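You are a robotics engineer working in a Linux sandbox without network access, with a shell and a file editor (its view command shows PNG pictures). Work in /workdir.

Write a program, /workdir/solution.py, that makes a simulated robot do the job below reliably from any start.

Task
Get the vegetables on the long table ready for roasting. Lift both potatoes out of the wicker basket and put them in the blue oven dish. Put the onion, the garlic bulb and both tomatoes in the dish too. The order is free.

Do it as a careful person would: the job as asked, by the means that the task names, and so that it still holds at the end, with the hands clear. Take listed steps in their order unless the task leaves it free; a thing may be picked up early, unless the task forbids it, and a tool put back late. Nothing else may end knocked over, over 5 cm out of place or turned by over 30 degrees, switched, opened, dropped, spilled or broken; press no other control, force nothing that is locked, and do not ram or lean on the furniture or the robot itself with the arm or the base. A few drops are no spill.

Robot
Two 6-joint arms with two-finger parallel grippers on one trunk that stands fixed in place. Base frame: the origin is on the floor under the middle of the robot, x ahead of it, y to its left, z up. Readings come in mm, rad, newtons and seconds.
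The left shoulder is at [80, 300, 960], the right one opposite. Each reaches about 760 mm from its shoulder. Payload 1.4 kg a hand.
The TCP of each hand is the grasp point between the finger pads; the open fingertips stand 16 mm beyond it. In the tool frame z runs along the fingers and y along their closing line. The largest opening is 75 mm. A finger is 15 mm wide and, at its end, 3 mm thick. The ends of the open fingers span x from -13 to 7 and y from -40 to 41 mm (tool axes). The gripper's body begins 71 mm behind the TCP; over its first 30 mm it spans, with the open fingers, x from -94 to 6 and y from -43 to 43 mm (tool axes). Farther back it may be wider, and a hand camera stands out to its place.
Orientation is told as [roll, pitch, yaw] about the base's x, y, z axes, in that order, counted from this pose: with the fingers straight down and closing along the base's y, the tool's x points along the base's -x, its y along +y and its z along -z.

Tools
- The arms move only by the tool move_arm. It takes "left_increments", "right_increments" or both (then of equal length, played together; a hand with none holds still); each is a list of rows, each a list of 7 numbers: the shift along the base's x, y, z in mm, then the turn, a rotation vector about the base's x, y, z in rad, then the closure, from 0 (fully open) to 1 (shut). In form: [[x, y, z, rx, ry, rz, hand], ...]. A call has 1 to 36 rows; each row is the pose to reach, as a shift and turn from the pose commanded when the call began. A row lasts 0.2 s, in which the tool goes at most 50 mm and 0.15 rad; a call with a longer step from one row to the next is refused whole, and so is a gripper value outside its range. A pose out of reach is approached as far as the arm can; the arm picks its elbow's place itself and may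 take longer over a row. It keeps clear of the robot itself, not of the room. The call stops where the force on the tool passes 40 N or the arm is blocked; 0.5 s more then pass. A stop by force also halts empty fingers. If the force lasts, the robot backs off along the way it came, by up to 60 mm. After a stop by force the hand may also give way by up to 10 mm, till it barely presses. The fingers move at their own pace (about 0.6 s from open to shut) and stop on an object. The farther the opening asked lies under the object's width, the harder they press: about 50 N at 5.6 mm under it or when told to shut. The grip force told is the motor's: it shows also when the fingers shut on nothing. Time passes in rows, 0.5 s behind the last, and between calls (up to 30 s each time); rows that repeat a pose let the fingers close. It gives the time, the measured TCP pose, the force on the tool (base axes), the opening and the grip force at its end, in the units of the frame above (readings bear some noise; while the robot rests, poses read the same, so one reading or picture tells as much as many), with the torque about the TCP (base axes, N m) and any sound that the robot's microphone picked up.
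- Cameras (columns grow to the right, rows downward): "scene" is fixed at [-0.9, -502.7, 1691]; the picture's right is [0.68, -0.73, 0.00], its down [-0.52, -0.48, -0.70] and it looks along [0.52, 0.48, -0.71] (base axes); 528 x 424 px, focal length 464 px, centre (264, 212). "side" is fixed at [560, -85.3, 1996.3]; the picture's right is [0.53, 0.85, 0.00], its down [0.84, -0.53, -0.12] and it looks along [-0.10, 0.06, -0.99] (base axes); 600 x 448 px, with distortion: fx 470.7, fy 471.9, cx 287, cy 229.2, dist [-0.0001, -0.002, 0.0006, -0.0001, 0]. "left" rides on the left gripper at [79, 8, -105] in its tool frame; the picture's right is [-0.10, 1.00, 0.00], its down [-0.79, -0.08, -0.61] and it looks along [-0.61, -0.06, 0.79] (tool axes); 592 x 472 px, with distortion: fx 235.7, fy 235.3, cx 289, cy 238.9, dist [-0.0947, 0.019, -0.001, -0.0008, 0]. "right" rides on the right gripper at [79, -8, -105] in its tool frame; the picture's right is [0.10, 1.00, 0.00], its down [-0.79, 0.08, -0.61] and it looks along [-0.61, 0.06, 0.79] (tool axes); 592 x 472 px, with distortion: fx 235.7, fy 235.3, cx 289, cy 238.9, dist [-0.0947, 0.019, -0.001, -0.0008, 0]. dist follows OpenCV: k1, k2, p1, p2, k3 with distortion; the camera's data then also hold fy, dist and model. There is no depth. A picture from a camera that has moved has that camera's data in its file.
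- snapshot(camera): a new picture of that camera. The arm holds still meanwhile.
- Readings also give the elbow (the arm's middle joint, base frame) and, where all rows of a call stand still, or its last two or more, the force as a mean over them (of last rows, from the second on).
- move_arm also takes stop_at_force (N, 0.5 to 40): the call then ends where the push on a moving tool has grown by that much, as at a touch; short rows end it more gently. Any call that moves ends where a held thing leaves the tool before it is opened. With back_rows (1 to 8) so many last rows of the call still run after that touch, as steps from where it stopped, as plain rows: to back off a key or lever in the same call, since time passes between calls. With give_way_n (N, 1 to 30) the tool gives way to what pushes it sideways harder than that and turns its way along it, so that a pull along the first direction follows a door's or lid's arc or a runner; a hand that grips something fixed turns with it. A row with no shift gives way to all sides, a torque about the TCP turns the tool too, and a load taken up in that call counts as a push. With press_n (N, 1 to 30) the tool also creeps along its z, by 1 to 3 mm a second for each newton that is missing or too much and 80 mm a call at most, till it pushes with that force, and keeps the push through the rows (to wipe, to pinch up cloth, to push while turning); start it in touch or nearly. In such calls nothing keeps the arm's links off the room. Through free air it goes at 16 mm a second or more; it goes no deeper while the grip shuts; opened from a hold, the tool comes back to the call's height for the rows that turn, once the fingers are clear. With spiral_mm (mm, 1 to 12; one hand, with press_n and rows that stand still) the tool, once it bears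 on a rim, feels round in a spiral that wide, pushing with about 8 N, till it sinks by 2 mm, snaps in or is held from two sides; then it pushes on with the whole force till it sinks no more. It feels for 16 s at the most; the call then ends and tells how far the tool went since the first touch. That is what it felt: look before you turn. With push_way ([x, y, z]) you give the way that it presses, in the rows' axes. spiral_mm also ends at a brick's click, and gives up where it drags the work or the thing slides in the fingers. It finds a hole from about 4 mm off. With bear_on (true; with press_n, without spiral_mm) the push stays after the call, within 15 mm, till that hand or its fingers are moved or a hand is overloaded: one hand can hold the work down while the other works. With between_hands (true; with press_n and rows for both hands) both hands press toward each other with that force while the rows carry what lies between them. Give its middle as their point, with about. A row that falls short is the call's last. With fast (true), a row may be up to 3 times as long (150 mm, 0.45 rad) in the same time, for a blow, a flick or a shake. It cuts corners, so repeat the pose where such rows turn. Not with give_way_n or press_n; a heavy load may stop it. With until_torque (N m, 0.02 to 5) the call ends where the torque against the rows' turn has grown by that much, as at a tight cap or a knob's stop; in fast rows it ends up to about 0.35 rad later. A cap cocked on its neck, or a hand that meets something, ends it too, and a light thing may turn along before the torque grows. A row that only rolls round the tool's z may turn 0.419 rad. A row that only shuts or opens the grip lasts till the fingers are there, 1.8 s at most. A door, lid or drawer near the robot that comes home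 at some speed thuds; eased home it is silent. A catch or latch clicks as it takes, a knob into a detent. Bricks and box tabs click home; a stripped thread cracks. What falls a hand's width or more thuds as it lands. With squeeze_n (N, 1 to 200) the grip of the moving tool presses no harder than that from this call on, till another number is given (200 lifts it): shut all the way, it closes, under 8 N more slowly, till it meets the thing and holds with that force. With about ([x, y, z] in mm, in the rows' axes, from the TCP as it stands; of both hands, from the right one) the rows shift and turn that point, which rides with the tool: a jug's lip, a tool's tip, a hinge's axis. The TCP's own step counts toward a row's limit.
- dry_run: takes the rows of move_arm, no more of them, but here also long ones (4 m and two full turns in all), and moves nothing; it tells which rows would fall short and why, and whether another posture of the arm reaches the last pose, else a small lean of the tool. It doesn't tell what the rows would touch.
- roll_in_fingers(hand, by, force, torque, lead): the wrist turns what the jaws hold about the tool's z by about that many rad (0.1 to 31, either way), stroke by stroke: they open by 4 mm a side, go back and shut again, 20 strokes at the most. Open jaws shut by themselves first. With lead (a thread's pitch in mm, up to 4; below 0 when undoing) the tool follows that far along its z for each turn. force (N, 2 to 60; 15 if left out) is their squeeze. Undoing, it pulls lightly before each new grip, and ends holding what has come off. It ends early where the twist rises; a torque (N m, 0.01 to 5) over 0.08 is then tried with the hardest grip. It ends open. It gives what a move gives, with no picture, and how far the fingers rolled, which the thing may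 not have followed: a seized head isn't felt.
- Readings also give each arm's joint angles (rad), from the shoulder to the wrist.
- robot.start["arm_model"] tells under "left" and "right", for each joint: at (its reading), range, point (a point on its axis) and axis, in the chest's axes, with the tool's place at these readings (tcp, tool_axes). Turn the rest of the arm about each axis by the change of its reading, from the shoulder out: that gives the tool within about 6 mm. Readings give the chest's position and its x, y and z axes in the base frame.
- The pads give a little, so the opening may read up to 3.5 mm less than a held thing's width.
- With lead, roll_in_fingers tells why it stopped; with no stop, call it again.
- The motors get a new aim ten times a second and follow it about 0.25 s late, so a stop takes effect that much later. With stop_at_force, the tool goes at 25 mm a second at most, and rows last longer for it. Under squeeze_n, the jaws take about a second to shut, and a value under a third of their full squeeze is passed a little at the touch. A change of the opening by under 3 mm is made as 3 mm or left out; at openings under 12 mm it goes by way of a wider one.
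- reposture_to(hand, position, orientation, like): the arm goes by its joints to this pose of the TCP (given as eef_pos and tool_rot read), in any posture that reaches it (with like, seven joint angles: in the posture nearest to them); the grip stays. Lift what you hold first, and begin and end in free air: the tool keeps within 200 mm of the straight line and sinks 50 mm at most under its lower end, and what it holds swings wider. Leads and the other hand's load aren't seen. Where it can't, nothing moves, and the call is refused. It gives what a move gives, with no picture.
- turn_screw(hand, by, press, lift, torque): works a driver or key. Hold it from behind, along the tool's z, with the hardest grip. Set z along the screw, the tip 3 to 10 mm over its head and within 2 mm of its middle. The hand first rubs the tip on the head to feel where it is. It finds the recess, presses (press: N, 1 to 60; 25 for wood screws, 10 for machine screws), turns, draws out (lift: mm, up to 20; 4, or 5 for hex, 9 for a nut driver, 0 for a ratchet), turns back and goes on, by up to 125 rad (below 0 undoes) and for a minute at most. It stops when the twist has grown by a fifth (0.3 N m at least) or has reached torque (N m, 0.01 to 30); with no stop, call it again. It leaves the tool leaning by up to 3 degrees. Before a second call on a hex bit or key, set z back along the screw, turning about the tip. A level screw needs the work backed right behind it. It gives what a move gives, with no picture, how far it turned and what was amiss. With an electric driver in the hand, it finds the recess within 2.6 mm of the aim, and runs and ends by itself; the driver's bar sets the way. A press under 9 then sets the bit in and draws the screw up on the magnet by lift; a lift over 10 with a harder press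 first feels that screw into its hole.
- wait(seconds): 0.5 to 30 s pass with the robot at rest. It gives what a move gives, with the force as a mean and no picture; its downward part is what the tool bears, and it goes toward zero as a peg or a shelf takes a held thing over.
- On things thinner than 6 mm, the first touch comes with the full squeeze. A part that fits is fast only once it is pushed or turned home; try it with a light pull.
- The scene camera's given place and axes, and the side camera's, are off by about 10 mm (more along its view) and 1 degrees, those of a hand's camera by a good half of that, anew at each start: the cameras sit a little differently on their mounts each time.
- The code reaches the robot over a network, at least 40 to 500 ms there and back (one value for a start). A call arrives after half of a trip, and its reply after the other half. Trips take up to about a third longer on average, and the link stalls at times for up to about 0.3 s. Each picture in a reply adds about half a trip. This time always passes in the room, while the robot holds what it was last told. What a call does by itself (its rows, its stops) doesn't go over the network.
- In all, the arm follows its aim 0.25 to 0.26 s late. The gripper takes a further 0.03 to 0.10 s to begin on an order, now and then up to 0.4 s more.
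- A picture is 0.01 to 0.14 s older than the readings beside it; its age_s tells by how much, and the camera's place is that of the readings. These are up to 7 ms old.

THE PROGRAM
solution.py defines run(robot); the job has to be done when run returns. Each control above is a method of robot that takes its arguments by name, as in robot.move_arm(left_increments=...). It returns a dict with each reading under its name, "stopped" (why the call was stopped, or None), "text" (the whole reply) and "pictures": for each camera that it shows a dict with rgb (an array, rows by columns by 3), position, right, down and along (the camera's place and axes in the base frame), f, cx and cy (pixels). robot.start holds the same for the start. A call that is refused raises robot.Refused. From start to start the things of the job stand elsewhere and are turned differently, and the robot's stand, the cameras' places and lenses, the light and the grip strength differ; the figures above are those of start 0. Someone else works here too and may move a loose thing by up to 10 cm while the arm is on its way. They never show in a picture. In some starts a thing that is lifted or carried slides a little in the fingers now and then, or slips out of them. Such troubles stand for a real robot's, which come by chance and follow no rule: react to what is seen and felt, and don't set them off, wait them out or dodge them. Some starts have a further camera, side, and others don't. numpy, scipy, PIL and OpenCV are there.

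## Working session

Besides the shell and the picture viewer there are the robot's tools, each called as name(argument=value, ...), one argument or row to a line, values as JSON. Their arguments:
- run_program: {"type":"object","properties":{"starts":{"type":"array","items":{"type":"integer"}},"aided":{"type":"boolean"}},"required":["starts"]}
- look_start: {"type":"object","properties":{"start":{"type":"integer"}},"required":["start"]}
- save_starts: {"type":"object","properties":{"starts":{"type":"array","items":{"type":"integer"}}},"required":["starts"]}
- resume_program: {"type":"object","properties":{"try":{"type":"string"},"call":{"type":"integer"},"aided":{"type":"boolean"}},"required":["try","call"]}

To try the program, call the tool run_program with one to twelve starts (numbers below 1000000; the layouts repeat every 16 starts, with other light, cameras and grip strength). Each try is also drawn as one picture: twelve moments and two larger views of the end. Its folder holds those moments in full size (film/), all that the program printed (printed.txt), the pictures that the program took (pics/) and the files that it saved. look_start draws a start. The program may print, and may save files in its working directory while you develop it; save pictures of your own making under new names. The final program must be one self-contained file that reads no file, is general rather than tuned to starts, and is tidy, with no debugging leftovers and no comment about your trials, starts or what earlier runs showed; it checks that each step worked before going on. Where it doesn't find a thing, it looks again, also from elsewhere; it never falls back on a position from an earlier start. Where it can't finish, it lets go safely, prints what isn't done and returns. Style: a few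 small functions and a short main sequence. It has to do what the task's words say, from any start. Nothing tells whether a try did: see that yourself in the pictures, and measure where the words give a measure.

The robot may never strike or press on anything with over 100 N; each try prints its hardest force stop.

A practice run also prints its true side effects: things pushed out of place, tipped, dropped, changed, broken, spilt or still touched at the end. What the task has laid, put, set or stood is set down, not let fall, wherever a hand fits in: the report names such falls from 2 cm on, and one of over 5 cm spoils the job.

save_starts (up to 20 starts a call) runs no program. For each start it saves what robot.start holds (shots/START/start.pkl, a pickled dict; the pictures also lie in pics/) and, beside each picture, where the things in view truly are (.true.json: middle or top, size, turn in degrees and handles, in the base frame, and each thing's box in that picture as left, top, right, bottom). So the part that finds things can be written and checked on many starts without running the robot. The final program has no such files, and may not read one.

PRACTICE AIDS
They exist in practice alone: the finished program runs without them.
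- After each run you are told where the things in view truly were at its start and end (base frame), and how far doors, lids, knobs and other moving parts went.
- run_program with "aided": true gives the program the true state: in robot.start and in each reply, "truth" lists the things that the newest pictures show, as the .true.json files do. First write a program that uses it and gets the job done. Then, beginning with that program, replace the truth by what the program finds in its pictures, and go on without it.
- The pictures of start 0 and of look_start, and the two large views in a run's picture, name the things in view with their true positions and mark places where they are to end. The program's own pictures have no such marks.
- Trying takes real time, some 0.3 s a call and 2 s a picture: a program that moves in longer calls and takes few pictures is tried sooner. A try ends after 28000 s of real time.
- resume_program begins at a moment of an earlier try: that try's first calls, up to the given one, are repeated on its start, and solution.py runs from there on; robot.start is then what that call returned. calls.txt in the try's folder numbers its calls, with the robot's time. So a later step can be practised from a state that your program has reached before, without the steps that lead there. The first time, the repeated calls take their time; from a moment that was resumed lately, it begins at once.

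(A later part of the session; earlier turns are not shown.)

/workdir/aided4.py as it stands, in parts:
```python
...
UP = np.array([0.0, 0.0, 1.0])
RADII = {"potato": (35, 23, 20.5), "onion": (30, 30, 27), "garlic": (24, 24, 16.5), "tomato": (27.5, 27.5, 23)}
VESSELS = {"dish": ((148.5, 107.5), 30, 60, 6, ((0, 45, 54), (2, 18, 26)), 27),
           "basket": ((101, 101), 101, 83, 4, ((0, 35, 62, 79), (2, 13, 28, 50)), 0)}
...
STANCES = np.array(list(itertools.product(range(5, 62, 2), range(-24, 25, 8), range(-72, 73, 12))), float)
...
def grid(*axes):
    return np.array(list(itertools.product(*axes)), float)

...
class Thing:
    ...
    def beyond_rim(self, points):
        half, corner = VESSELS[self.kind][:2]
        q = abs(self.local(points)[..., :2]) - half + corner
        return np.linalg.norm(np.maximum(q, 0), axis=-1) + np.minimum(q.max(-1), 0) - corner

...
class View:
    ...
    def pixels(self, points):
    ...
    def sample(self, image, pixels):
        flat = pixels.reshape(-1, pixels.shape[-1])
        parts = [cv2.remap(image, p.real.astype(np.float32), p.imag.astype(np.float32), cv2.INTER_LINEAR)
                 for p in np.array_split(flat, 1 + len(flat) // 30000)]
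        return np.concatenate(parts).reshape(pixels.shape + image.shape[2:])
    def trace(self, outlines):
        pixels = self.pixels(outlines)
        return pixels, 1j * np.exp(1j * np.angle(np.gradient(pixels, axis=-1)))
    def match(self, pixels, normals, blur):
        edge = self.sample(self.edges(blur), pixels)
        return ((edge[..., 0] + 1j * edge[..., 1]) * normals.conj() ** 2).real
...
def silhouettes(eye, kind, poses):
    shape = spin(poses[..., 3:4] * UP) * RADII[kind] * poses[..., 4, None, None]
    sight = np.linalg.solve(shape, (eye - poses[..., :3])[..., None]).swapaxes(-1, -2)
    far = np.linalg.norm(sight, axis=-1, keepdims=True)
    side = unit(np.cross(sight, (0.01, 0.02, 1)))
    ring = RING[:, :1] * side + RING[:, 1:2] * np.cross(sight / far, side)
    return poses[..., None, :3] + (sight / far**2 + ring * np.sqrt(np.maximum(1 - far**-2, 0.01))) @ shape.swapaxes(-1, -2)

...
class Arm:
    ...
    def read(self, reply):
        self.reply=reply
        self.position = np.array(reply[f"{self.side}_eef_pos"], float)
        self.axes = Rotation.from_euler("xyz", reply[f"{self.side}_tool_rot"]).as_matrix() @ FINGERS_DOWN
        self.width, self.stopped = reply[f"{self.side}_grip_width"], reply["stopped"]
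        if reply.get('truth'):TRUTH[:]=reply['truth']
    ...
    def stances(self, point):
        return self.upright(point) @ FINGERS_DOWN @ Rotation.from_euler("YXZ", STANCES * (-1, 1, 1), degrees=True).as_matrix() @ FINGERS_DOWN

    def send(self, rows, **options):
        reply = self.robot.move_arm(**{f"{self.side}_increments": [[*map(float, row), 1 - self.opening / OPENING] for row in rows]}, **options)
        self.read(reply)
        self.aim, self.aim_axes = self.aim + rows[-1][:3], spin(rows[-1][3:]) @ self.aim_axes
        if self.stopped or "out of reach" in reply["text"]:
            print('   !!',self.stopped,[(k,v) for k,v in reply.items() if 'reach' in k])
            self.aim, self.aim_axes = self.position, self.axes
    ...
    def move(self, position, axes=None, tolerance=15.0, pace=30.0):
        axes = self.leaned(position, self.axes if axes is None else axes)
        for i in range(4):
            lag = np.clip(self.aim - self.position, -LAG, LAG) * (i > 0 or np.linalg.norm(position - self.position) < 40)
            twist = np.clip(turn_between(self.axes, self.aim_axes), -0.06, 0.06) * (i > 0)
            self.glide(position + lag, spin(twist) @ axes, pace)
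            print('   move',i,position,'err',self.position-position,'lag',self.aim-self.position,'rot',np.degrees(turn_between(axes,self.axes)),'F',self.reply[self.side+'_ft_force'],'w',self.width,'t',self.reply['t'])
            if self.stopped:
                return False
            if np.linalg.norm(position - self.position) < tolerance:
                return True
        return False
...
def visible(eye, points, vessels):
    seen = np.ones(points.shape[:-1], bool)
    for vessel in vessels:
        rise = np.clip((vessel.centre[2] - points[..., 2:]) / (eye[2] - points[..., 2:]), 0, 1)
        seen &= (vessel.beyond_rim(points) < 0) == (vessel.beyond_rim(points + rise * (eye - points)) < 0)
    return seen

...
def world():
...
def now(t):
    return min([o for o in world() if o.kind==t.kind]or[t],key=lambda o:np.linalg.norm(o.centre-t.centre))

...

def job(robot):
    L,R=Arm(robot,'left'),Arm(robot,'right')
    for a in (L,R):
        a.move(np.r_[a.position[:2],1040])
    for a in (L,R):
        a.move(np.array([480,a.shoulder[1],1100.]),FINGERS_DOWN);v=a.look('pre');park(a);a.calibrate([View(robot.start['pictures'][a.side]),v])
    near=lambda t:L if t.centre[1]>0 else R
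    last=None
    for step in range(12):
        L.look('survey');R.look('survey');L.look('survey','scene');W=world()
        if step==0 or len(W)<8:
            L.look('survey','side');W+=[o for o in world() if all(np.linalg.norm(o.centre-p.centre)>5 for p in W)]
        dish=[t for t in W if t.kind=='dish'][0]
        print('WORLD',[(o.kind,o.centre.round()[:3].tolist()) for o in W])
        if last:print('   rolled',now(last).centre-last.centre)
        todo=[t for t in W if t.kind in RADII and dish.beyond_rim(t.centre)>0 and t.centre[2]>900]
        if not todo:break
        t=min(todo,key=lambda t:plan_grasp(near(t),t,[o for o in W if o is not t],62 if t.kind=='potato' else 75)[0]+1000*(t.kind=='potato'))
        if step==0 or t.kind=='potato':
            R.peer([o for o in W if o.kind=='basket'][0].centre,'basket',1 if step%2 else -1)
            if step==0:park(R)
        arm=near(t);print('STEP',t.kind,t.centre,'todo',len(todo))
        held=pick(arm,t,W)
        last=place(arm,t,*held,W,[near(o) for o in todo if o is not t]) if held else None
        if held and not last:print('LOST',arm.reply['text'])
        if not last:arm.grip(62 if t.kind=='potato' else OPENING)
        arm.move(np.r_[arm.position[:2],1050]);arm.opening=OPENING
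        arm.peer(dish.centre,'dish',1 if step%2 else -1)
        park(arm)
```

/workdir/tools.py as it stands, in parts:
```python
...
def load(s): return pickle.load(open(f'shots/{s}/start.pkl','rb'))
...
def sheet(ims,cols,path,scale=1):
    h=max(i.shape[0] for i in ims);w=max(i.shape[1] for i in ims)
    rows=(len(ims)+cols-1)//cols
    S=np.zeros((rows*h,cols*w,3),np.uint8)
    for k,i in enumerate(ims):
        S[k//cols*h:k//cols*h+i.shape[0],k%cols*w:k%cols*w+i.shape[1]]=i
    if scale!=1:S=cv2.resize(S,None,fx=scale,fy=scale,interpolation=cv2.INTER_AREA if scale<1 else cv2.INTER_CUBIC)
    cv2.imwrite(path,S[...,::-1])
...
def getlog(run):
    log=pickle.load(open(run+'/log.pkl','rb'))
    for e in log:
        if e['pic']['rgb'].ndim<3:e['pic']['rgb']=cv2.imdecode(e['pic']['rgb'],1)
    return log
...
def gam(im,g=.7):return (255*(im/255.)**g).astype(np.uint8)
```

```bash
cd /workdir; sed -n 18,39p runs/008_start7/printed.txt | cut -c1-170; echo; sed -n 58,76p runs/008_start7/printed.txt | cut -c1-170; echo; sed -n 74,93p runs/008_start4/printed.txt | cut -c1-170; echo;  sed -n 114,131p runs/008_start5/printed.txt | cut -c1-170
```

```text
   move 0 [509.  329.1 994.4] err [12.3  3.9  3.2] lag [-12.3  -3.9  -3.2] rot [ 0.1 -3.4  0.3] F [-13.1, -1.5, -7.6] w 75.0 t 30.1
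   move 1 [509.  329.1 994.4] err [ 6.7  0.5 -4.4] lag [-16.7  -4.4   1.2] rot [-0.  -1.4  0.1] F [9.1, 0.7, 2.6] w 75.0 t 31.0
   move 2 [509.  329.1 994.4] err [ 5.1 -1.7 -3.9] lag [-15.1  -2.8   5.2] rot [ 0.1 -1.2 -0.3] F [-1.6, 1.3, -2.1] w 75.0 t 32.0
   move 3 [509.  329.1 994.4] err [-1.  -1.7 -0.7] lag [-9.  -1.1  5.9] rot [ 0.1 -0.7 -0.1] F [2.5, 0.8, -1.0] w 75.0 t 33.1
  track tomato [503.6 328.4 929. ] scale 1.03 shift [-10.4  -1.1   0.1] score 0.90
     vs truth [10.6 -2.6  1. ]
   move 0 [498.6 328.  994.5] err [ 0.2 -0.8  0.3] lag [-9.2 -0.2  5.6] rot [ 0.1 -1.1  0. ] F [6.9, 0.3, 2.5] w 75.0 t 34.4
   move 0 [498.6 328.  929.5] err [-0.4 -1.2  2.1] lag [ 0.4  1.2 -2.1] rot [ 0.1 -0.1 -0. ] F [-6.3, -0.6, -1.2] w 75.0 t 36.2
  at grasp True truth in tool [5.2 4.6 3.2] pad [-5. -0.  1.]
   grip 0 49.0 8.2 None 39.2
   move 0 [ 498.9  327.  1025. ] err [  2.8  -0.4 -11.6] lag [-2.8  0.4 11.6] rot [-0.2  0.5 -0.1] F [-5.3, -0.1, -6.5] w 49.0 t 40.9
  held truth in tool [6.7 1.7 6.8]
  spot [ 42. -16. -54.] [ 49.  -8. -12.] 64
   move 0 [ 577.5  -92.1 1025. ] err [2.8 0.9 2.9] lag [-2.8 -0.9 -2.9] rot [-0.2  0.   0.8] F [-11.0, 7.1, -5.4] w 49.0 t 47.0
  held truth in tool [59.2  5.6 18.6]
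   move 0 [577.5 -92.1 949.2] err [ 2.2 -0.5 13.3] lag [ -2.2   0.5 -13.3] rot [-1.2 -1.3  0.1] F [4.1, -3.5, 4.2] w 49.0 t 49.4
   move 1 [577.5 -92.1 949.2] err [ 1.7 -1.3 12.6] lag [ -3.8   1.7 -25.8] rot [-1.  -1.4  0.2] F [3.9, -1.9, 5.3] w 49.0 t 50.3
   move 2 [577.5 -92.1 949.2] err [ 6.3 -5.5 12.2] lag [-10.1   7.2 -37.2] rot [-1.7 -2.5  0.1] F [8.5, -5.3, 7.2] w 49.0 t 51.4
   move 3 [577.5 -92.1 949.2] err [ 2.7 -2.  10.8] lag [-12.7   9.1 -35.8] rot [-0.6 -1.8 -0.3] F [-10.7, 8.3, 0.0] w 48.8 t 52.4
   move 0 [577.5 -92.1 932.2] err [-1.3  2.   1.7] lag [ -8.7   7.1 -26.7] rot [-2.1 -3.3 -0.3] F [6.2, -4.0, 6.5] w 48.8 t 53.7
   down err [-1.3  2.  -0.3] truth [593. -83. 934.] vs spot [11. 13. 23.] dish [0. 0. 0.]
   !! stopped in row 1 (left hand): the force on the tool passed its limit at 40 N (the readings are from after the stop); the commanded pose is now the measured one []

   move 1 [483.  155.  987.4] err [-2.7  1.7 -1.6] lag [-7.3  2.4 10.4] rot [-0.2 -0.2  0.2] F [11.6, -5.2, 4.3] w 74.8 t 77.4
   move 0 [483.  155.  922.4] err [-3.9  1.9  5.3] lag [ 3.9 -1.9 -5.3] rot [-0.2  0.3  0.3] F [-6.5, 2.7, 2.7] w 74.8 t 79.4
   move 1 [483.  155.  922.4] err [-3.5  1.3  5.2] lag [  7.5  -3.3 -10.4] rot [-0.   0.7 -0.4] F [-10.0, 4.0, 1.7] w 74.8 t 80.3
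   move 2 [483.  155.  922.4] err [-1.1  1.8  3.3] lag [  8.6  -5.1 -13.7] rot [-0.2  0.6 -0. ] F [-2.1, 3.7, 4.9] w 74.8 t 81.2
  at grasp True truth in tool [ 5.8 12.  -0. ] pad [-5. -0.  1.]
   grip 0 46.0 22.4 None 83.9
   move 0 [ 483.6  154.5 1025. ] err [  3.6  -0.2 -10.8] lag [-3.6  0.2 10.8] rot [-0.1  0.7  0.1] F [-6.5, 2.5, -6.6] w 46.0 t 85.6
  held truth in tool [9.9 7.5 2.3]
  spot [-14. -32. -54.] [41.  8. 12.] 64
   move 0 [ 519.9 -107.3 1025. ] err [-6.   7.1 -6.6] lag [ 6.  -7.1  6.6] rot [ 0.5  1.7 -0.3] F [-1.0, 1.2, -0.6] w 46.0 t 90.1
   move 1 [ 519.9 -107.3 1025. ] err [ 1.9 -1.9 -1.7] lag [ 4.  -5.2  8.3] rot [-0.8 -0.7  0. ] F [-1.1, 1.7, -1.3] w 46.0 t 91.0
  held truth in tool [22.4 18.4  9. ]
   move 0 [ 519.9 -107.3  944.4] err [-2.1  0.  10.9] lag [  2.1  -0.  -10.9] rot [-0.8 -0.4 -0.2] F [-12.0, 12.6, -1.9] w 46.0 t 93.5
   move 1 [ 519.9 -107.3  944.4] err [ 0.1 -0.4 10.2] lag [  1.9   0.4 -21.1] rot [-0.9 -0.5 -0.2] F [-7.3, 5.9, 2.7] w 46.0 t 94.4
   move 2 [ 519.9 -107.3  944.4] err [ 2.3 -3.5  9.9] lag [ -0.4   3.9 -31. ] rot [-1.2 -0.9  0. ] F [-9.1, 9.2, 2.1] w 46.0 t 95.4
   move 3 [ 519.9 -107.3  944.4] err [ 4.1 -3.8 10.9] lag [ -4.5   7.7 -35.9] rot [-1.2 -1.  -0.1] F [-9.7, 9.0, 3.6] w 46.0 t 96.3
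   move 0 [ 519.9 -107.3  927.4] err [0.1 0.8 0.4] lag [ -4.7   6.8 -25.4] rot [-2.3 -1.7 -0. ] F [6.3, -5.8, 8.5] w 46.0 t 97.7
   down err [ 0.1  0.8 -1.6] truth [530. -97. 935.] vs spot [ 4. 15. 24.] dish [0. 0. 0.]
   !! stopped in row 2 (left hand): the force on the tool passed its limit at 40 N (the readings are from after the stop); the commanded pose is now the measured one []

     vs truth [ 5.2  3.1 -0.1]
   move 0 [494.4 472.2 993.3] err [-0.1 -2.9  4.2] lag [ 0.1  2.9 -4.2] rot [ 0.4 -0.6 -0.3] F [-6.7, -1.5, -1.4] w 74.9 t 123.0
   move 1 [494.4 472.2 993.3] err [ 0.8 -0.6 -0.6] lag [-0.6  3.5 -3.6] rot [-0.   0.3 -0. ] F [-7.1, -3.6, -3.4] w 74.9 t 124.2
  track tomato [496.8 472.8 927.8] scale 0.99 shift [-2.3 -1.3 -0.1] score 0.94
     vs truth [ 2.8  1.8 -0.2]
   move 0 [492.1 470.9 928.2] err [ 0.5 -1.   3. ] lag [-0.5  1.  -3. ] rot [ 0.2 -0.6 -0. ] F [-11.2, -4.8, -3.0] w 74.9 t 127.1
  at grasp True truth in tool [-1.3  0.5  3.4] pad [-5. -0.  1.]
   grip 0 49.2 10.1 None 130.8
   move 0 [ 492.7  469.8 1025. ] err [ -0.4  -0.9 -11.4] lag [ 0.4  0.9 11.4] rot [-0.4  1.5 -0. ] F [-1.1, -0.2, -5.3] w 49.2 t 132.6
  held truth in tool [-0.4  0.4  5. ]
  spot [-42. -80. -54.] [21.  0. 12.] 11
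   move 0 [ 442.7  -57.9 1025. ] err [0.4 2.8 1.3] lag [-0.4 -2.8 -1.3] rot [0.2 0.2 0.1] F [0.2, -0.7, 0.0] w 49.2 t 139.3
  held truth in tool [1.  2.3 6.5]
   move 0 [442.7 -57.9 951.6] err [-0.1  0.8  1.8] lag [ 0.1 -0.8 -1.8] rot [-0.2 -0.1 -0. ] F [4.5, -2.5, 1.0] w 49.2 t 142.3
   move 0 [442.7 -57.9 934.6] err [ 1.1 -1.7  6.5] lag [-1.   0.9 -8.4] rot [-0.5 -0.7  0. ] F [3.0, -2.4, 3.1] w 49.0 t 143.9
   move 1 [442.7 -57.9 934.6] err [ 1.7 -1.5  5.9] lag [ -2.7   2.4 -14.3] rot [-0.9 -0.9 -0.1] F [2.1, -3.2, 5.0] w 49.0 t 145.1
   move 2 [442.7 -57.9 934.6] err [ 1.7 -1.5  5.5] lag [ -4.4   4.  -19.9] rot [-0.8 -0.8 -0.1] F [-3.0, 3.5, 1.1] w 49.0 t 146.3
   move 3 [442.7 -57.9 934.6] err [ 1.4 -1.6  5.2] lag [ -5.8   5.6 -25.1] rot [-0.7 -0.8 -0.1] F [-4.7, 4.2, 3.5] w 49.0 t 147.5
   down err [ 1.4 -1.6  3.2] truth [449. -57. 936.] vs spot [ 1.  3. 25.] dish [0. 0. 0.]
   !! stopped in row 1 (left hand): the force on the tool passed its limit at 40 N (the readings are from after the stop); the commanded pose is now the measured one []

   move 0 [ 380.  300. 1150.] err [ 2.7 -1.3 -1.9] lag [-2.7  1.3  1.9] rot [-0.6 -0.2 -0.1] F [4.3, -1.9, 4.7] w 75.0 t 143.8
WORLD [('potato', [608.0, -249.0, 933.0]), ('dish', [590.0, 20.0, 965.0]), ('potato', [611.0, -312.0, 934.0]), ('onion', [650.0, 270.0, 932.0]), ('garlic', [660.0, -7.0, 
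   rolled [  6.  -1. -11.]
STEP onion [650. 270. 932.] todo 3
  grasp (array([ 35.,  -8., -12.]), np.float64(0.0)) 12
   move 0 [ 606.4  283.1 1066.7] err [-1.9 -0.4  1.8] lag [ 1.9  0.4 -1.8] rot [-0.1  0.   0.4] F [3.0, -0.9, 2.9] w 75.0 t 147.1
  track onion [622.3 268.2 930.6] scale 0.91 shift [-27.7  -1.8  -1.4] score 0.87
     vs truth [-27.7  -1.8  -1.4]
   move 0 [617.8 269.6 993.5] err [-0.2  1.5  5.6] lag [ 0.2 -1.5 -5.6] rot [-0.1 -0.5 -0.2] F [-11.6, 0.8, -3.5] w 75.0 t 148.7
   move 1 [617.8 269.6 993.5] err [-0.4  0.3 -1. ] lag [ 0.7 -1.8 -4.6] rot [-0.1  0.  -0.3] F [-0.3, 0.2, 0.9] w 75.0 t 149.5
  track onion [633.9 270.6 930.8] scale 0.97 shift [11.7  2.4  0.1] score 0.71
     vs truth [-16.1   0.6  -1.2]
   move 0 [629.5 272.  993.6] err [-2.7 -1.4 -1.3] lag [ 3.3 -0.4 -3.2] rot [0.  0.3 0. ] F [-4.9, 0.2, -2.1] w 75.0 t 150.6
   move 0 [629.5 272.  928.6] err [-1.4 -1.2  2.2] lag [ 1.4  1.2 -2.2] rot [-0.1 -0.3  0. ] F [-10.5, 0.0, -2.7] w 75.0 t 152.2
  at grasp True truth in tool [-17.8   5.7  11.5] pad [-5.  0.  1.]
   grip 0 52.8 23.6 None 154.4
   !! stopped in row 3 (left hand): the held thing left the tool; the commanded pose is now the measured one []
   move 0 [ 632.6  271.8 1025. ] err [ -0.3  -0.4 -45.1] lag [0. 0. 0.] rot [0.2 2.7 0.1] F [9.8, -0.7, 3.0] w 23.2 t 156.0
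```

```bash
cd /workdir; cat > t14.py <<'EOF'
from tools import *
import sys
ims=[]
for run,tag,k in [a.split(':') for a in sys.argv[1:]]:
  es=[e for e in getlog('runs/'+run) if e['tag'].startswith(tag)]
  e=es[int(k)];im=gam(e['pic']['rgb'][:400],.8).copy();cv2.putText(im,run+' '+e['tag'],(5,15),0,.5,(255,255,0),1);ims.append(im)
sheet(ims,3,'v/a.png',.8)
EOF
python3 t14.py 008_start7:hover:0 008_start7:down:0 008_start7:dish:0 008_start7:hover:1 008_start7:down:1 008_start7:dish:1 008_start4:hover:2 008_start4:down:2 008_start4:dish:2
```

```text
(no output)
```

View /workdir/v/a.png

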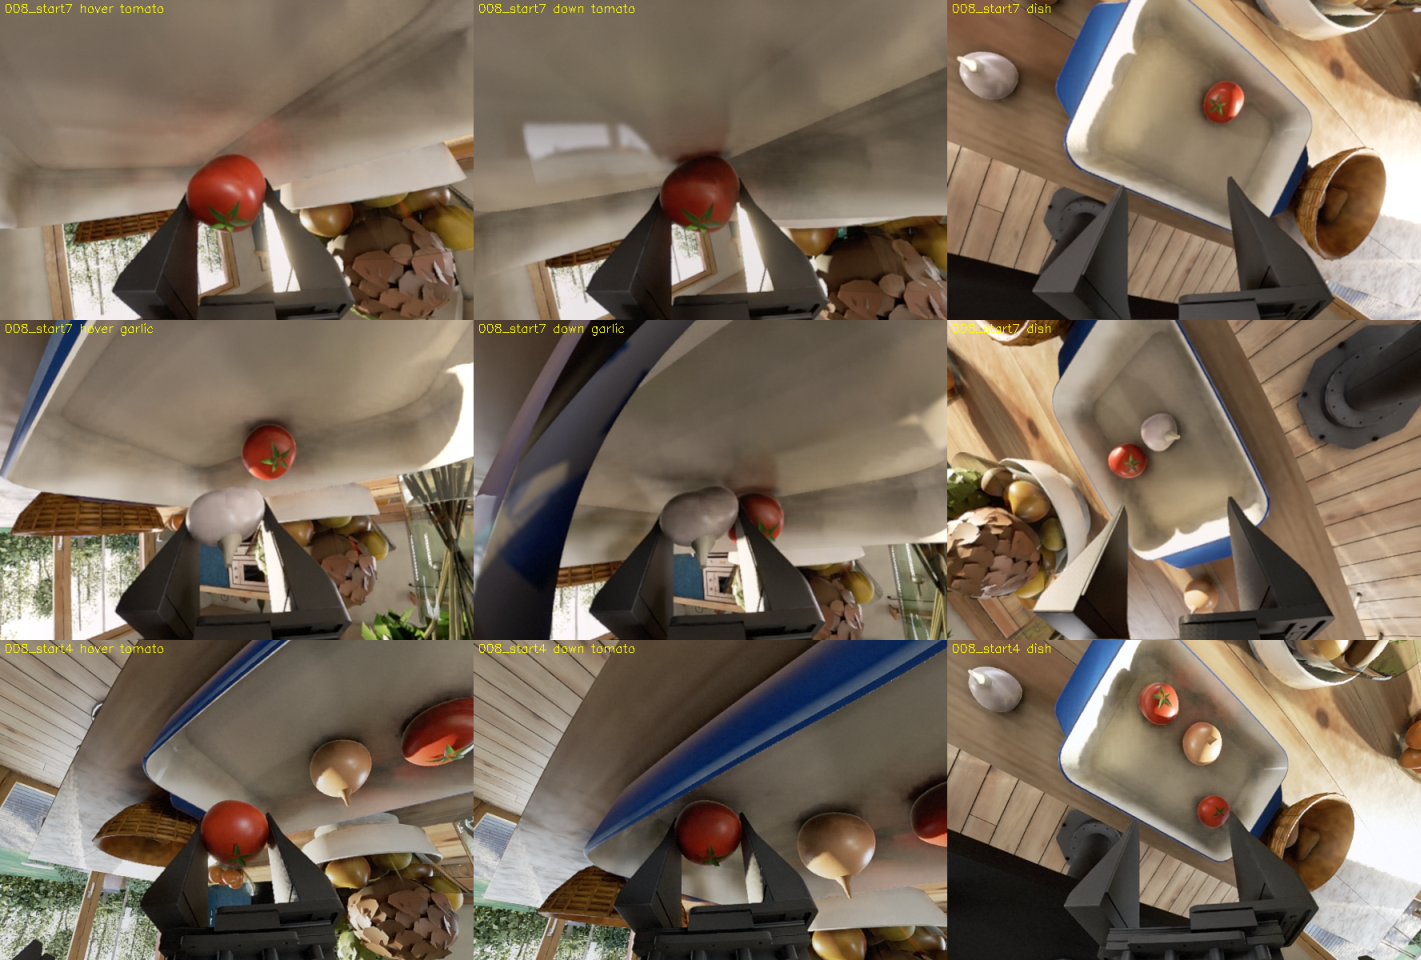

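```bash
cd /workdir; cat > t15.py <<'EOF'
from tools import *
import aided4 as A,sys
from aided4 import *
for run in sys.argv[1:]:
  for e in getlog('runs/'+run):
    if e['cam'] in('left','right'):
        d=e['pic']['position']-(e['pos']+e['axes']@[79.3,7.6 if e['cam']=='left' else -7.6,-104.7])
        if np.linalg.norm(d)>3:print(run,e['tag'],e['cam'],d,e['pic'].get('age_s'))
EOF
python3 t15.py 008_start7 008_start5 008_start4; sed -n 30,50p runs/008_start7/calls.txt | cut -c1-200; ls runs/008_start7/film
```

```text
008_start7 hover tomato left [-0.7  0.3  5.6] 0.122
008_start7 down tomato left [ 3.7 -2.4  4.9] 0.109
008_start7 down garlic left [ 2.5 -2.2  4.6] 0.102
008_start7 pick1 tomato left [-1.7  1.  -4.3] 0.111
008_start7 lifted tomato left [-2.   0.8 -5.6] 0.121
008_start7 pick0 onion left [-2.  -0.3 -4.7] 0.108
30 41.1 s snapshot
31 47.0 s move_arm
32 47.3 s snapshot
33 49.4 s move_arm
34 50.3 s move_arm
35 51.4 s move_arm
36 52.4 s move_arm
37 53.7 s move_arm
38 53.9 s snapshot
39 55.1 s move_arm
40 56.8 s move_arm
41 61.3 s move_arm
42 61.5 s snapshot
43 67.8 s move_arm
44 68.0 s snapshot
45 68.3 s snapshot
46 68.7 s snapshot
47 71.1 s move_arm
48 71.4 s snapshot
49 73.1 s move_arm
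50 74.2 s move_arm
00_0s.png
01_21s.png
02_39s.png
03_68s.png
04_79s.png
05_105s.png
06_124s.png
07_154s.png
08_183s.png
09_219s.png
10_255s.png
11_288s.png
```

View /workdir/runs/008_start7/film.png

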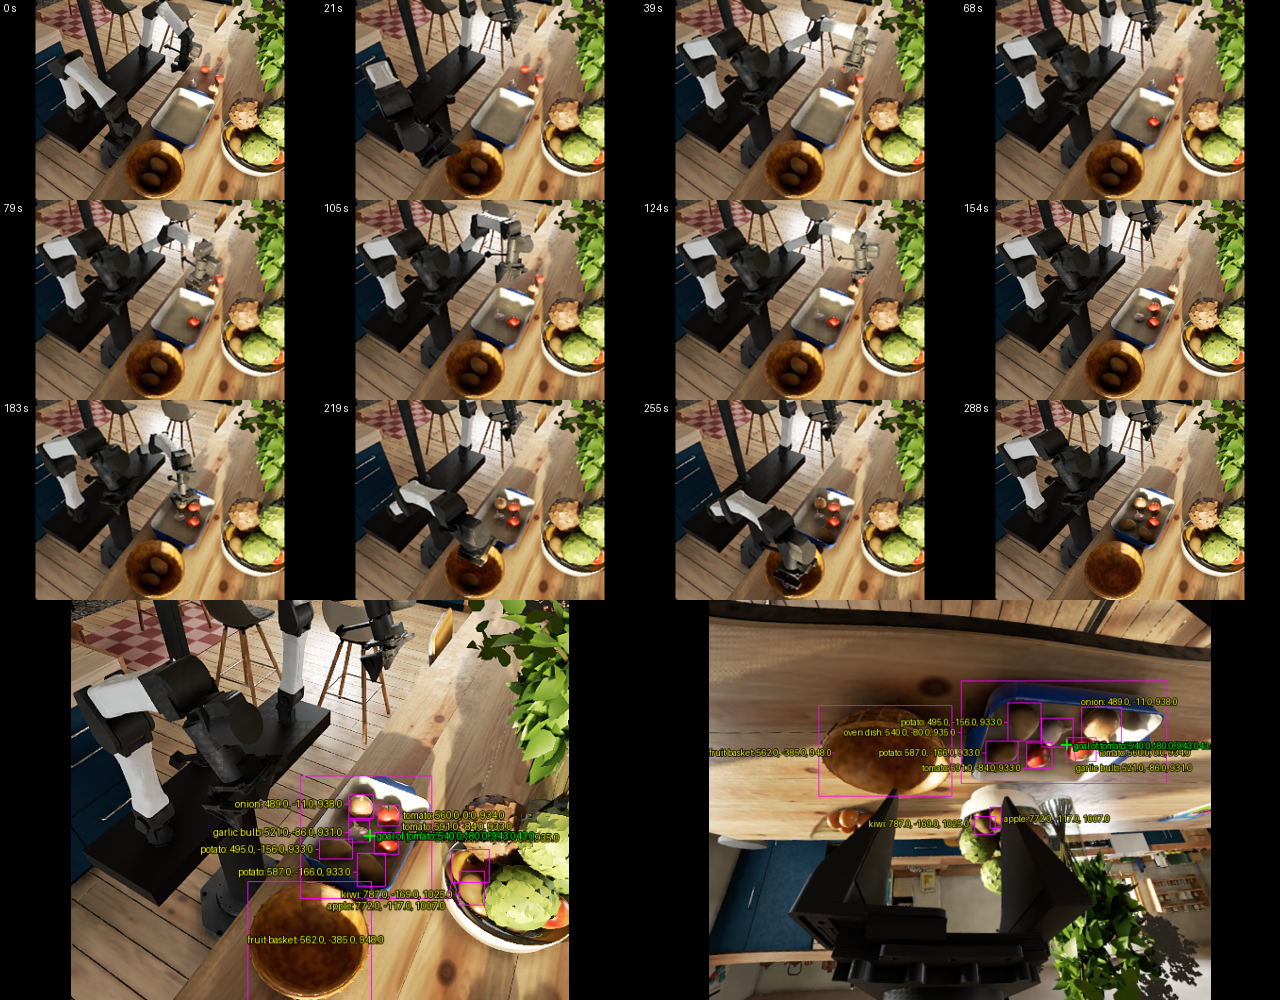

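```bash
cd /workdir; for f in runs/008*/printed.txt; do echo $f $(grep "held truth" $f | sed 's/.*tool//' | tr -s ' ' | tr '\n' ' '); done
python3 - <<'EOF'
s=open('/workdir/aided4.py').read()
s=s[:s.index('def job(')]+'''
def job(robot):
    L=Arm(robot,'left');L.opening=0
    def rep(tag):
        L.read(robot.wait(seconds=0.5));d=robot.snapshot(camera='left');TRUTH[:]=d['truth']
        n=now(Thing('tomato',L.position));print(tag,L.reply['t'],L.position,'held-tcp',n.centre-L.position,'tool',(n.centre-L.position)@L.axes,L.reply['left_joint angles'])
    L.send=lambda rows,**o:Arm.send(L,rows,**o)
    rep('lifted');rep('lifted')
    tcp=np.array([577.5,-92.1,1025.]);i=np.abs(STANCES-[49,-8,-12]).sum(1).argmin();ax=L.stances(np.array([582,-96,911.]))[i]
    L.move(tcp,ax,8);d=robot.snapshot(camera='left');TRUTH[:]=d['truth'];print('at once',now(Thing('tomato',L.position)).centre-L.position)
    for k in range(5):rep('hover')
    L.move(tcp-30*UP,ax,8);rep('low');rep('low')
    L.move(tcp+30*UP,ax,8);rep('high');rep('high')
'''
s=s.replace("print('   move',i","(lambda *a:0)('   move',i")
open('/workdir/solution.py','w').write(s)
EOF
```

```text
runs/008_start10/printed.txt [-6. -1.2 -2. ] [-4.4 -0.8 -2.6] [-5.3 0.6 -3.1] [-5.3 0.7 -2.3] [-3. 0.8 3.5] [-2. 0.4 3.6] [-11. 0.4 -4. ] [-9.3 1.1 -3.9] [-13.5 4. 9.5] [-13. 7.7 10.9] [-0.6 -1.8 2.3] [-3. 2.7 2.6]
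runs/008_start11/printed.txt [ 1.9 -3.5 0.9] [11.9 12.2 6.3] [-3.9 -2.4 0.9] [ 5.1 -2.1 -1.4] [9. 1. 1.4] [13.5 8.6 4.6] [ 5.8 0.9 -6.6] [ 5.9 7. -4.6] [-16.6 -0.9 13.9] [-17.1 1.5 13.8] [ 3.7 -3.8 -2.2] [ 2.9 -1.8 -3.6]
runs/008_start4/printed.txt [-4.8 0.5 5.4] [-3.4 3. 6.7] [-3.2 -1.1 -3. ] [-3.3 2.6 -3.1] [-0.4 0.4 5. ] [1. 2.3 6.5] [-4.2 0.7 -2.8] [-3.9 1.6 -1.8] [-9.8 1.6 7.3] [-9.6 0.9 8.2] [ 6. -1.4 3.8] [ 7.9 -0.8 4.8]
runs/008_start5/printed.txt [-15.2 -2.9 -1.6] [-24.4 -8.9 -4. ] [-6.2 2.6 -6. ] [-14.3 -11.3 -13.6] [-15.3 -2.8 -1.1] [-26.2 -10.7 -13.4] [ 2.6 -5.6 -11.5] [ 6. -8.2 -13.3] [18.2 5.9 4.6] [26.3 3.6 5.9] [30.5 -4.2 0.6] [32.3 -1. -4.2]
runs/008_start6/printed.txt [-10.8 -1.3 -2.4] [-1.6 -1.8 -3.2] [-3.2 -0.4 -3.8] [-1.9 -3. -7.2] [-10.4 2.3 -1.9] [-5.6 0.5 -1.2] [-9.5 0.9 2.2] [-6.9 -1.1 3.5] [-9. 2.9 11.4] [-10. 1. 12.5] [ 5. -1.6 2.4] [ 4. -1.1 2.4]
runs/008_start7/printed.txt [6.7 1.7 6.8] [59.2 5.6 18.6] [9.9 7.5 2.3] [22.4 18.4 9. ] [-4.8 1. 19.4] [-2.4 3.5 13.7] [19.7 7.4 -0.3] [13. 14.9 -1.5] [-2.7 2.4 9.2] [-3.7 -4.3 10.8] [15.1 -0.9 5.6] [15.9 -4.8 1.7]
runs/008_start8/printed.txt [-6.3 0.7 -2.3] [-10.2 -9. -6.8] [-6.8 -1.7 -3. ] [-7.6 -4.1 -6.8] [-4.9 0.9 -5.8] [-12.7 -5. -7.1] [-8.9 -1. -2.7] [-10.3 -6.9 -0.9] [ 2.1 -1.8 1.6] [ 1.3 -1.2 4.2] [-9.6 2.3 7.6] [-10.8 2.4 6. ]
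runs/008_start9/printed.txt [-7.4 3.4 -5.2] [-5. -1.7 -6.8] [-8.1 1.4 -3.9] [-6.8 -2.8 -4.1] [-5.7 -0.3 -3.3] [-5. -2.1 -3.7] [-6.3 3.8 -7.3] [-3.6 -1.8 -6.3] [-6.6 1.9 6.4] [-3.8 -2.3 10.1] [ 9. -3.8 0.9] [10.8 -4.4 1.7]
```

resume_program(
  try="008_start7",
  call=29,
  aided=true,
)

```text
start 7: the program ran to its end; ended at 68 s after 29 calls; force stops 0; side effects: tomato is still touched; picture: runs/009_start7/film.png
truly, at the start (base frame, mm): potato middle [558.0, -349.0, 933.0], turned 176.0 degrees; oven dish middle [540.0, -80.0, 935.0], turned -90.0 degrees; potato middle [561.0, -412.0, 934.0], turned 177.0 degrees; onion middle [600.0, 170.0, 932.0], turned 180.0 degrees; garlic bulb middle [480.0, 170.0, 925.0], turned 180.0 degrees; tomato middle [600.0, 280.0, 928.0], turned -180.0 degrees; tomato middle [493.0, 331.0, 928.0], turned -63.0 degrees; fruit basket middle [560.0, -380.0, 948.0], turned 180.0 degrees
truly, at the end (base frame, mm): potato middle [558.0, -349.0, 933.0], turned 176.0 degrees; oven dish middle [540.0, -80.0, 935.0], turned -90.0 degrees; potato middle [561.0, -412.0, 934.0], turned 177.0 degrees; onion middle [600.0, 170.0, 932.0], turned 180.0 degrees; garlic bulb middle [480.0, 170.0, 925.0], turned 180.0 degrees; tomato middle [600.0, 280.0, 928.0], turned -180.0 degrees; tomato middle [578.0, -77.0, 1021.0], turned -128.0 degrees; apple middle [772.0, -117.0, 1007.0], turned -73.0 degrees; artichoke middle [787.0, -60.0, 1087.0], turned -112.0 degrees; lemon middle [796.0, -48.0, 984.0], turned -131.0 degrees; kiwi middle [787.0, -169.0, 1025.0], turned -43.0 degrees; orange middle [806.0, -100.0, 962.0], turned -94.0 degrees; apple middle [816.0, -158.0, 977.0], turned -29.0 degrees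; kiwi middle [839.0, -79.0, 994.0], turned -57.0 degrees; lemon middle [837.0, 6.0, 1049.0], turned -174.0 degrees; flared bowl middle [850.0, -100.0, 990.0], turned 180.0 degrees
lifted 42.1 [ 502.4  326.6 1015. ] held-tcp [ -5.4   1.4 -10. ] tool [7.9 1.8 8.1] [-0.061, 0.67, 0.0, 0.771, 1.419, 1.573, 0.009]
lifted 43.6 [ 502.5  326.6 1015.1] held-tcp [-5.5  1.4 -9.1] tool [7.7 1.8 7.2] [-0.061, 0.67, 0.0, 0.771, 1.419, 1.573, 0.009]
at once [  5.3  13.4 -29.7]
hover 52.3 [ 578.3  -94.  1028.5] held-tcp [  4.7  14.  -31.5] tool [31.7  9.2 10.8] [0.623, 0.935, 0.0, 0.564, 0.644, 1.403, -0.227]
hover 53.9 [ 578.3  -94.  1028.6] held-tcp [  4.7  14.  -31.6] tool [31.8  9.2 10.9] [0.623, 0.935, 0.0, 0.564, 0.644, 1.403, -0.227]
hover 55.4 [ 578.3  -94.  1028.7] held-tcp [  4.7  14.  -31.7] tool [31.9  9.2 10.9] [0.623, 0.935, 0.0, 0.564, 0.644, 1.403, -0.227]
hover 57.0 [ 578.3  -94.  1028.8] held-tcp [  4.7  14.  -31.8] tool [32.   9.2 11. ] [0.623, 0.935, 0.0, 0.564, 0.644, 1.403, -0.227]
hover 58.5 [ 578.2  -94.  1028.9] held-tcp [  4.8  14.  -31.9] tool [32.1  9.3 11.1] [0.623, 0.935, 0.0, 0.564, 0.644, 1.403, -0.227]
low 62.1 [576.3 -92.7 994.8] held-tcp [  2.7  15.7 -28.8] tool [30.   9.6  9.4] [0.625, 0.99, 0.0, 0.546, 0.684, 1.412, -0.223]
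low 63.7 [576.4 -92.7 994.8] held-tcp [  2.6  15.7 -28.8] tool [30.1  9.5  9.3] [0.625, 0.99, 0.0, 0.546, 0.684, 1.412, -0.223]
high 66.5 [ 572.9  -89.2 1052.5] held-tcp [  5.1  12.2 -31.5] tool [31.   8.3 11.8] [0.623, 0.899, 0.0, 0.545, 0.681, 1.412, -0.222]
high 68.1 [ 573.   -89.2 1052.6] held-tcp [  5.   12.2 -31.6] tool [31.1  8.2 11.8] [0.623, 0.899, 0.0, 0.543, 0.681, 1.412, -0.222]
```

```bash
cd /workdir; cat > data.py <<'EOF'
from tools import *
import aided4 as A
RUNS=['007_start0','007_start2','007_start3']+[f'008_start{s}' for s in (4,5,6,7,8,9,10,11)]
def entries(runs=RUNS,tags=None):
    for run in runs:
        log=pickle.load(open(f'runs/{run}/log.pkl','rb'))
        for i,e in enumerate(log):
            if e['cam'] in('left','right') and (tags is None or e['tag'].startswith(tags)):
                e['pic']['rgb']=cv2.imdecode(e['pic']['rgb'],1);A.TRUTH[:]=e['truth'];e['W']=A.world();e['run']=run;e['i']=i
                yield e
EOF
cat > t16.py <<'EOF'
from data import *
from aided4 import *
out=[]
for e in entries(tags=('survey','dish','basket','pick0','pick1')):
    v=View(e['pic'],e['axes']@e['mount']);log=np.log(cv2.GaussianBlur(e['pic']['rgb'].astype(np.float32),(0,0),1)+12)
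    ves=[t for t in e['W'] if t.kind in VESSELS]
    for t in e['W']:
        if t.kind not in RADII:continue
        px=v.pixels(t.centre);d=np.linalg.norm(t.centre-v.eye)
        if not(40<px.real<550 and 25<px.imag<225) or d>480:continue
        z=t.centre[2]-3*(t.kind=='garlic')
        poses=np.r_[t.centre[:2],z,t.yaw,1]+grid(*[np.arange(-21,22,3)]*2,(0,),(0,),(0,))
        o=silhouettes(v.eye,t.kind,poses);vis=visible(v.eye,o,ves);sc=(v.match(*v.trace(o),2 if d<300 else 1.5)*vis).mean(-1);i=sc.argmax()
        if vis[i].mean()<.8 or sc[i]<.4:continue
        c=poses[i,:3];inner=np.concatenate([c+(o[i]-c)*k for k in(.25,.45,.6,.75)]);outer=np.concatenate([c+(o[i]-c)*k for k in(1.25,1.45)])
        f=lambda P:np.median(v.sample(log,v.pixels(P)[None])[0]@np.array([[1/3,1,0],[1/3,-1,1],[1/3,0,-1]]),0)
        where=[k.kind for k in ves if k.beyond_rim(c)<0] or['table']
        whole=np.median(log[:230].reshape(-1,3)[::7]@np.array([[1/3,1,0],[1/3,-1,1],[1/3,0,-1]]),0)
        out.append((e['run'],e['cam'],e['tag'],t.kind,where[0],sc[i],f(inner),f(outer),whole))
pickle.dump(out,open('col.pkl','wb'))
EOF
time python3 t16.py; cat > t17.py <<'EOF'
import pickle,numpy as np,cv2
np.set_printoptions(precision=2,suppress=True,linewidth=200)
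D=pickle.load(open('col.pkl','rb'))
for k in('tomato','onion','garlic','potato'):
  for w in('table','basket','dish'):
    d=[x for x in D if x[3]==k and x[4]==w]
    if d:
        I=np.array([x[6] for x in d]);O=np.array([x[7] for x in d]);S=np.array([x[5] for x in d]);Wh=np.array([x[8] for x in d])
        print(k,w,len(d),'score',np.percentile(S,[5,50]),'in',I.mean(0),I.std(0),'in-out',(I-O).mean(0),(I-O).std(0),'in-whole',(I-Wh).mean(0),(I-Wh).std(0))
im=np.full((700,1400,3),255,np.uint8);col={'tomato':(0,0,255),'onion':(0,140,255),'garlic':(200,0,200),'potato':(0,130,0)}
for x in D:
    for j,c in enumerate((x[6],x[6]-x[7]+(0,.2,.2))):
        cv2.circle(im,(int(700*j+150+c[1]*400),int(550-c[2]*600)),3,col[x[3]],-1 if x[4]!='dish' else 1)
    cv2.circle(im,(int(150+x[7][1]*400),int(550-x[7][2]*600)),1,{'table':(0,0,0),'dish':(255,0,0),'basket':(200,200,0)}[x[4]],-1)
cv2.imwrite('v/a.png',im)
EOF
python3 t17.py
```

```text
tomato table 105 score [0.51 0.66] in [4.54 0.9  0.46] [0.2  0.15 0.05] in-out [-0.09  0.62  0.17] [0.18 0.14 0.06] in-whole [-0.18  0.7   0.18] [0.22 0.14 0.05]
tomato dish 169 score [0.45 0.71] in [4.06 1.02 0.41] [0.27 0.13 0.08] in-out [-0.26  0.83  0.17] [0.29 0.14 0.07] in-whole [-0.55  0.84  0.15] [0.27 0.13 0.09]
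onion table 59 score [0.43 0.6 ] in [4.86 0.35 0.4 ] [0.11 0.04 0.02] in-out [0.34 0.08 0.06] [0.16 0.07 0.02] in-whole [0.14 0.15 0.14] [0.11 0.04 0.04]
onion dish 62 score [0.5  0.68] in [4.82 0.32 0.4 ] [0.22 0.07 0.03] in-out [0.58 0.12 0.13] [0.24 0.07 0.05] in-whole [0.23 0.13 0.13] [0.25 0.07 0.04]
garlic table 67 score [0.56 0.68] in [5.09 0.1  0.08] [0.11 0.02 0.02] in-out [ 0.81 -0.17 -0.25] [0.11 0.02 0.02] in-whole [ 0.38 -0.1  -0.19] [0.11 0.03 0.03]
garlic dish 59 score [0.41 0.6 ] in [4.98 0.12 0.12] [0.24 0.05 0.03] in-out [ 0.66 -0.04 -0.14] [0.24 0.04 0.04] in-whole [ 0.38 -0.05 -0.14] [0.23 0.05 0.04]
potato basket 158 score [0.45 0.63] in [3.85 0.42 0.62] [0.2  0.05 0.06] in-out [ 0.7  -0.19  0.24] [0.24 0.12 0.17] in-whole [-0.55  0.16  0.28] [0.29 0.1  0.09]
potato dish 44 score [0.41 0.54] in [4.33 0.29 0.47] [0.44 0.06 0.05] in-out [0.28 0.11 0.21] [0.37 0.06 0.07] in-whole [-0.24  0.1   0.21] [0.42 0.05 0.05]
real	0m33.954s
user	0m32.518s
sys	0m1.053s
```

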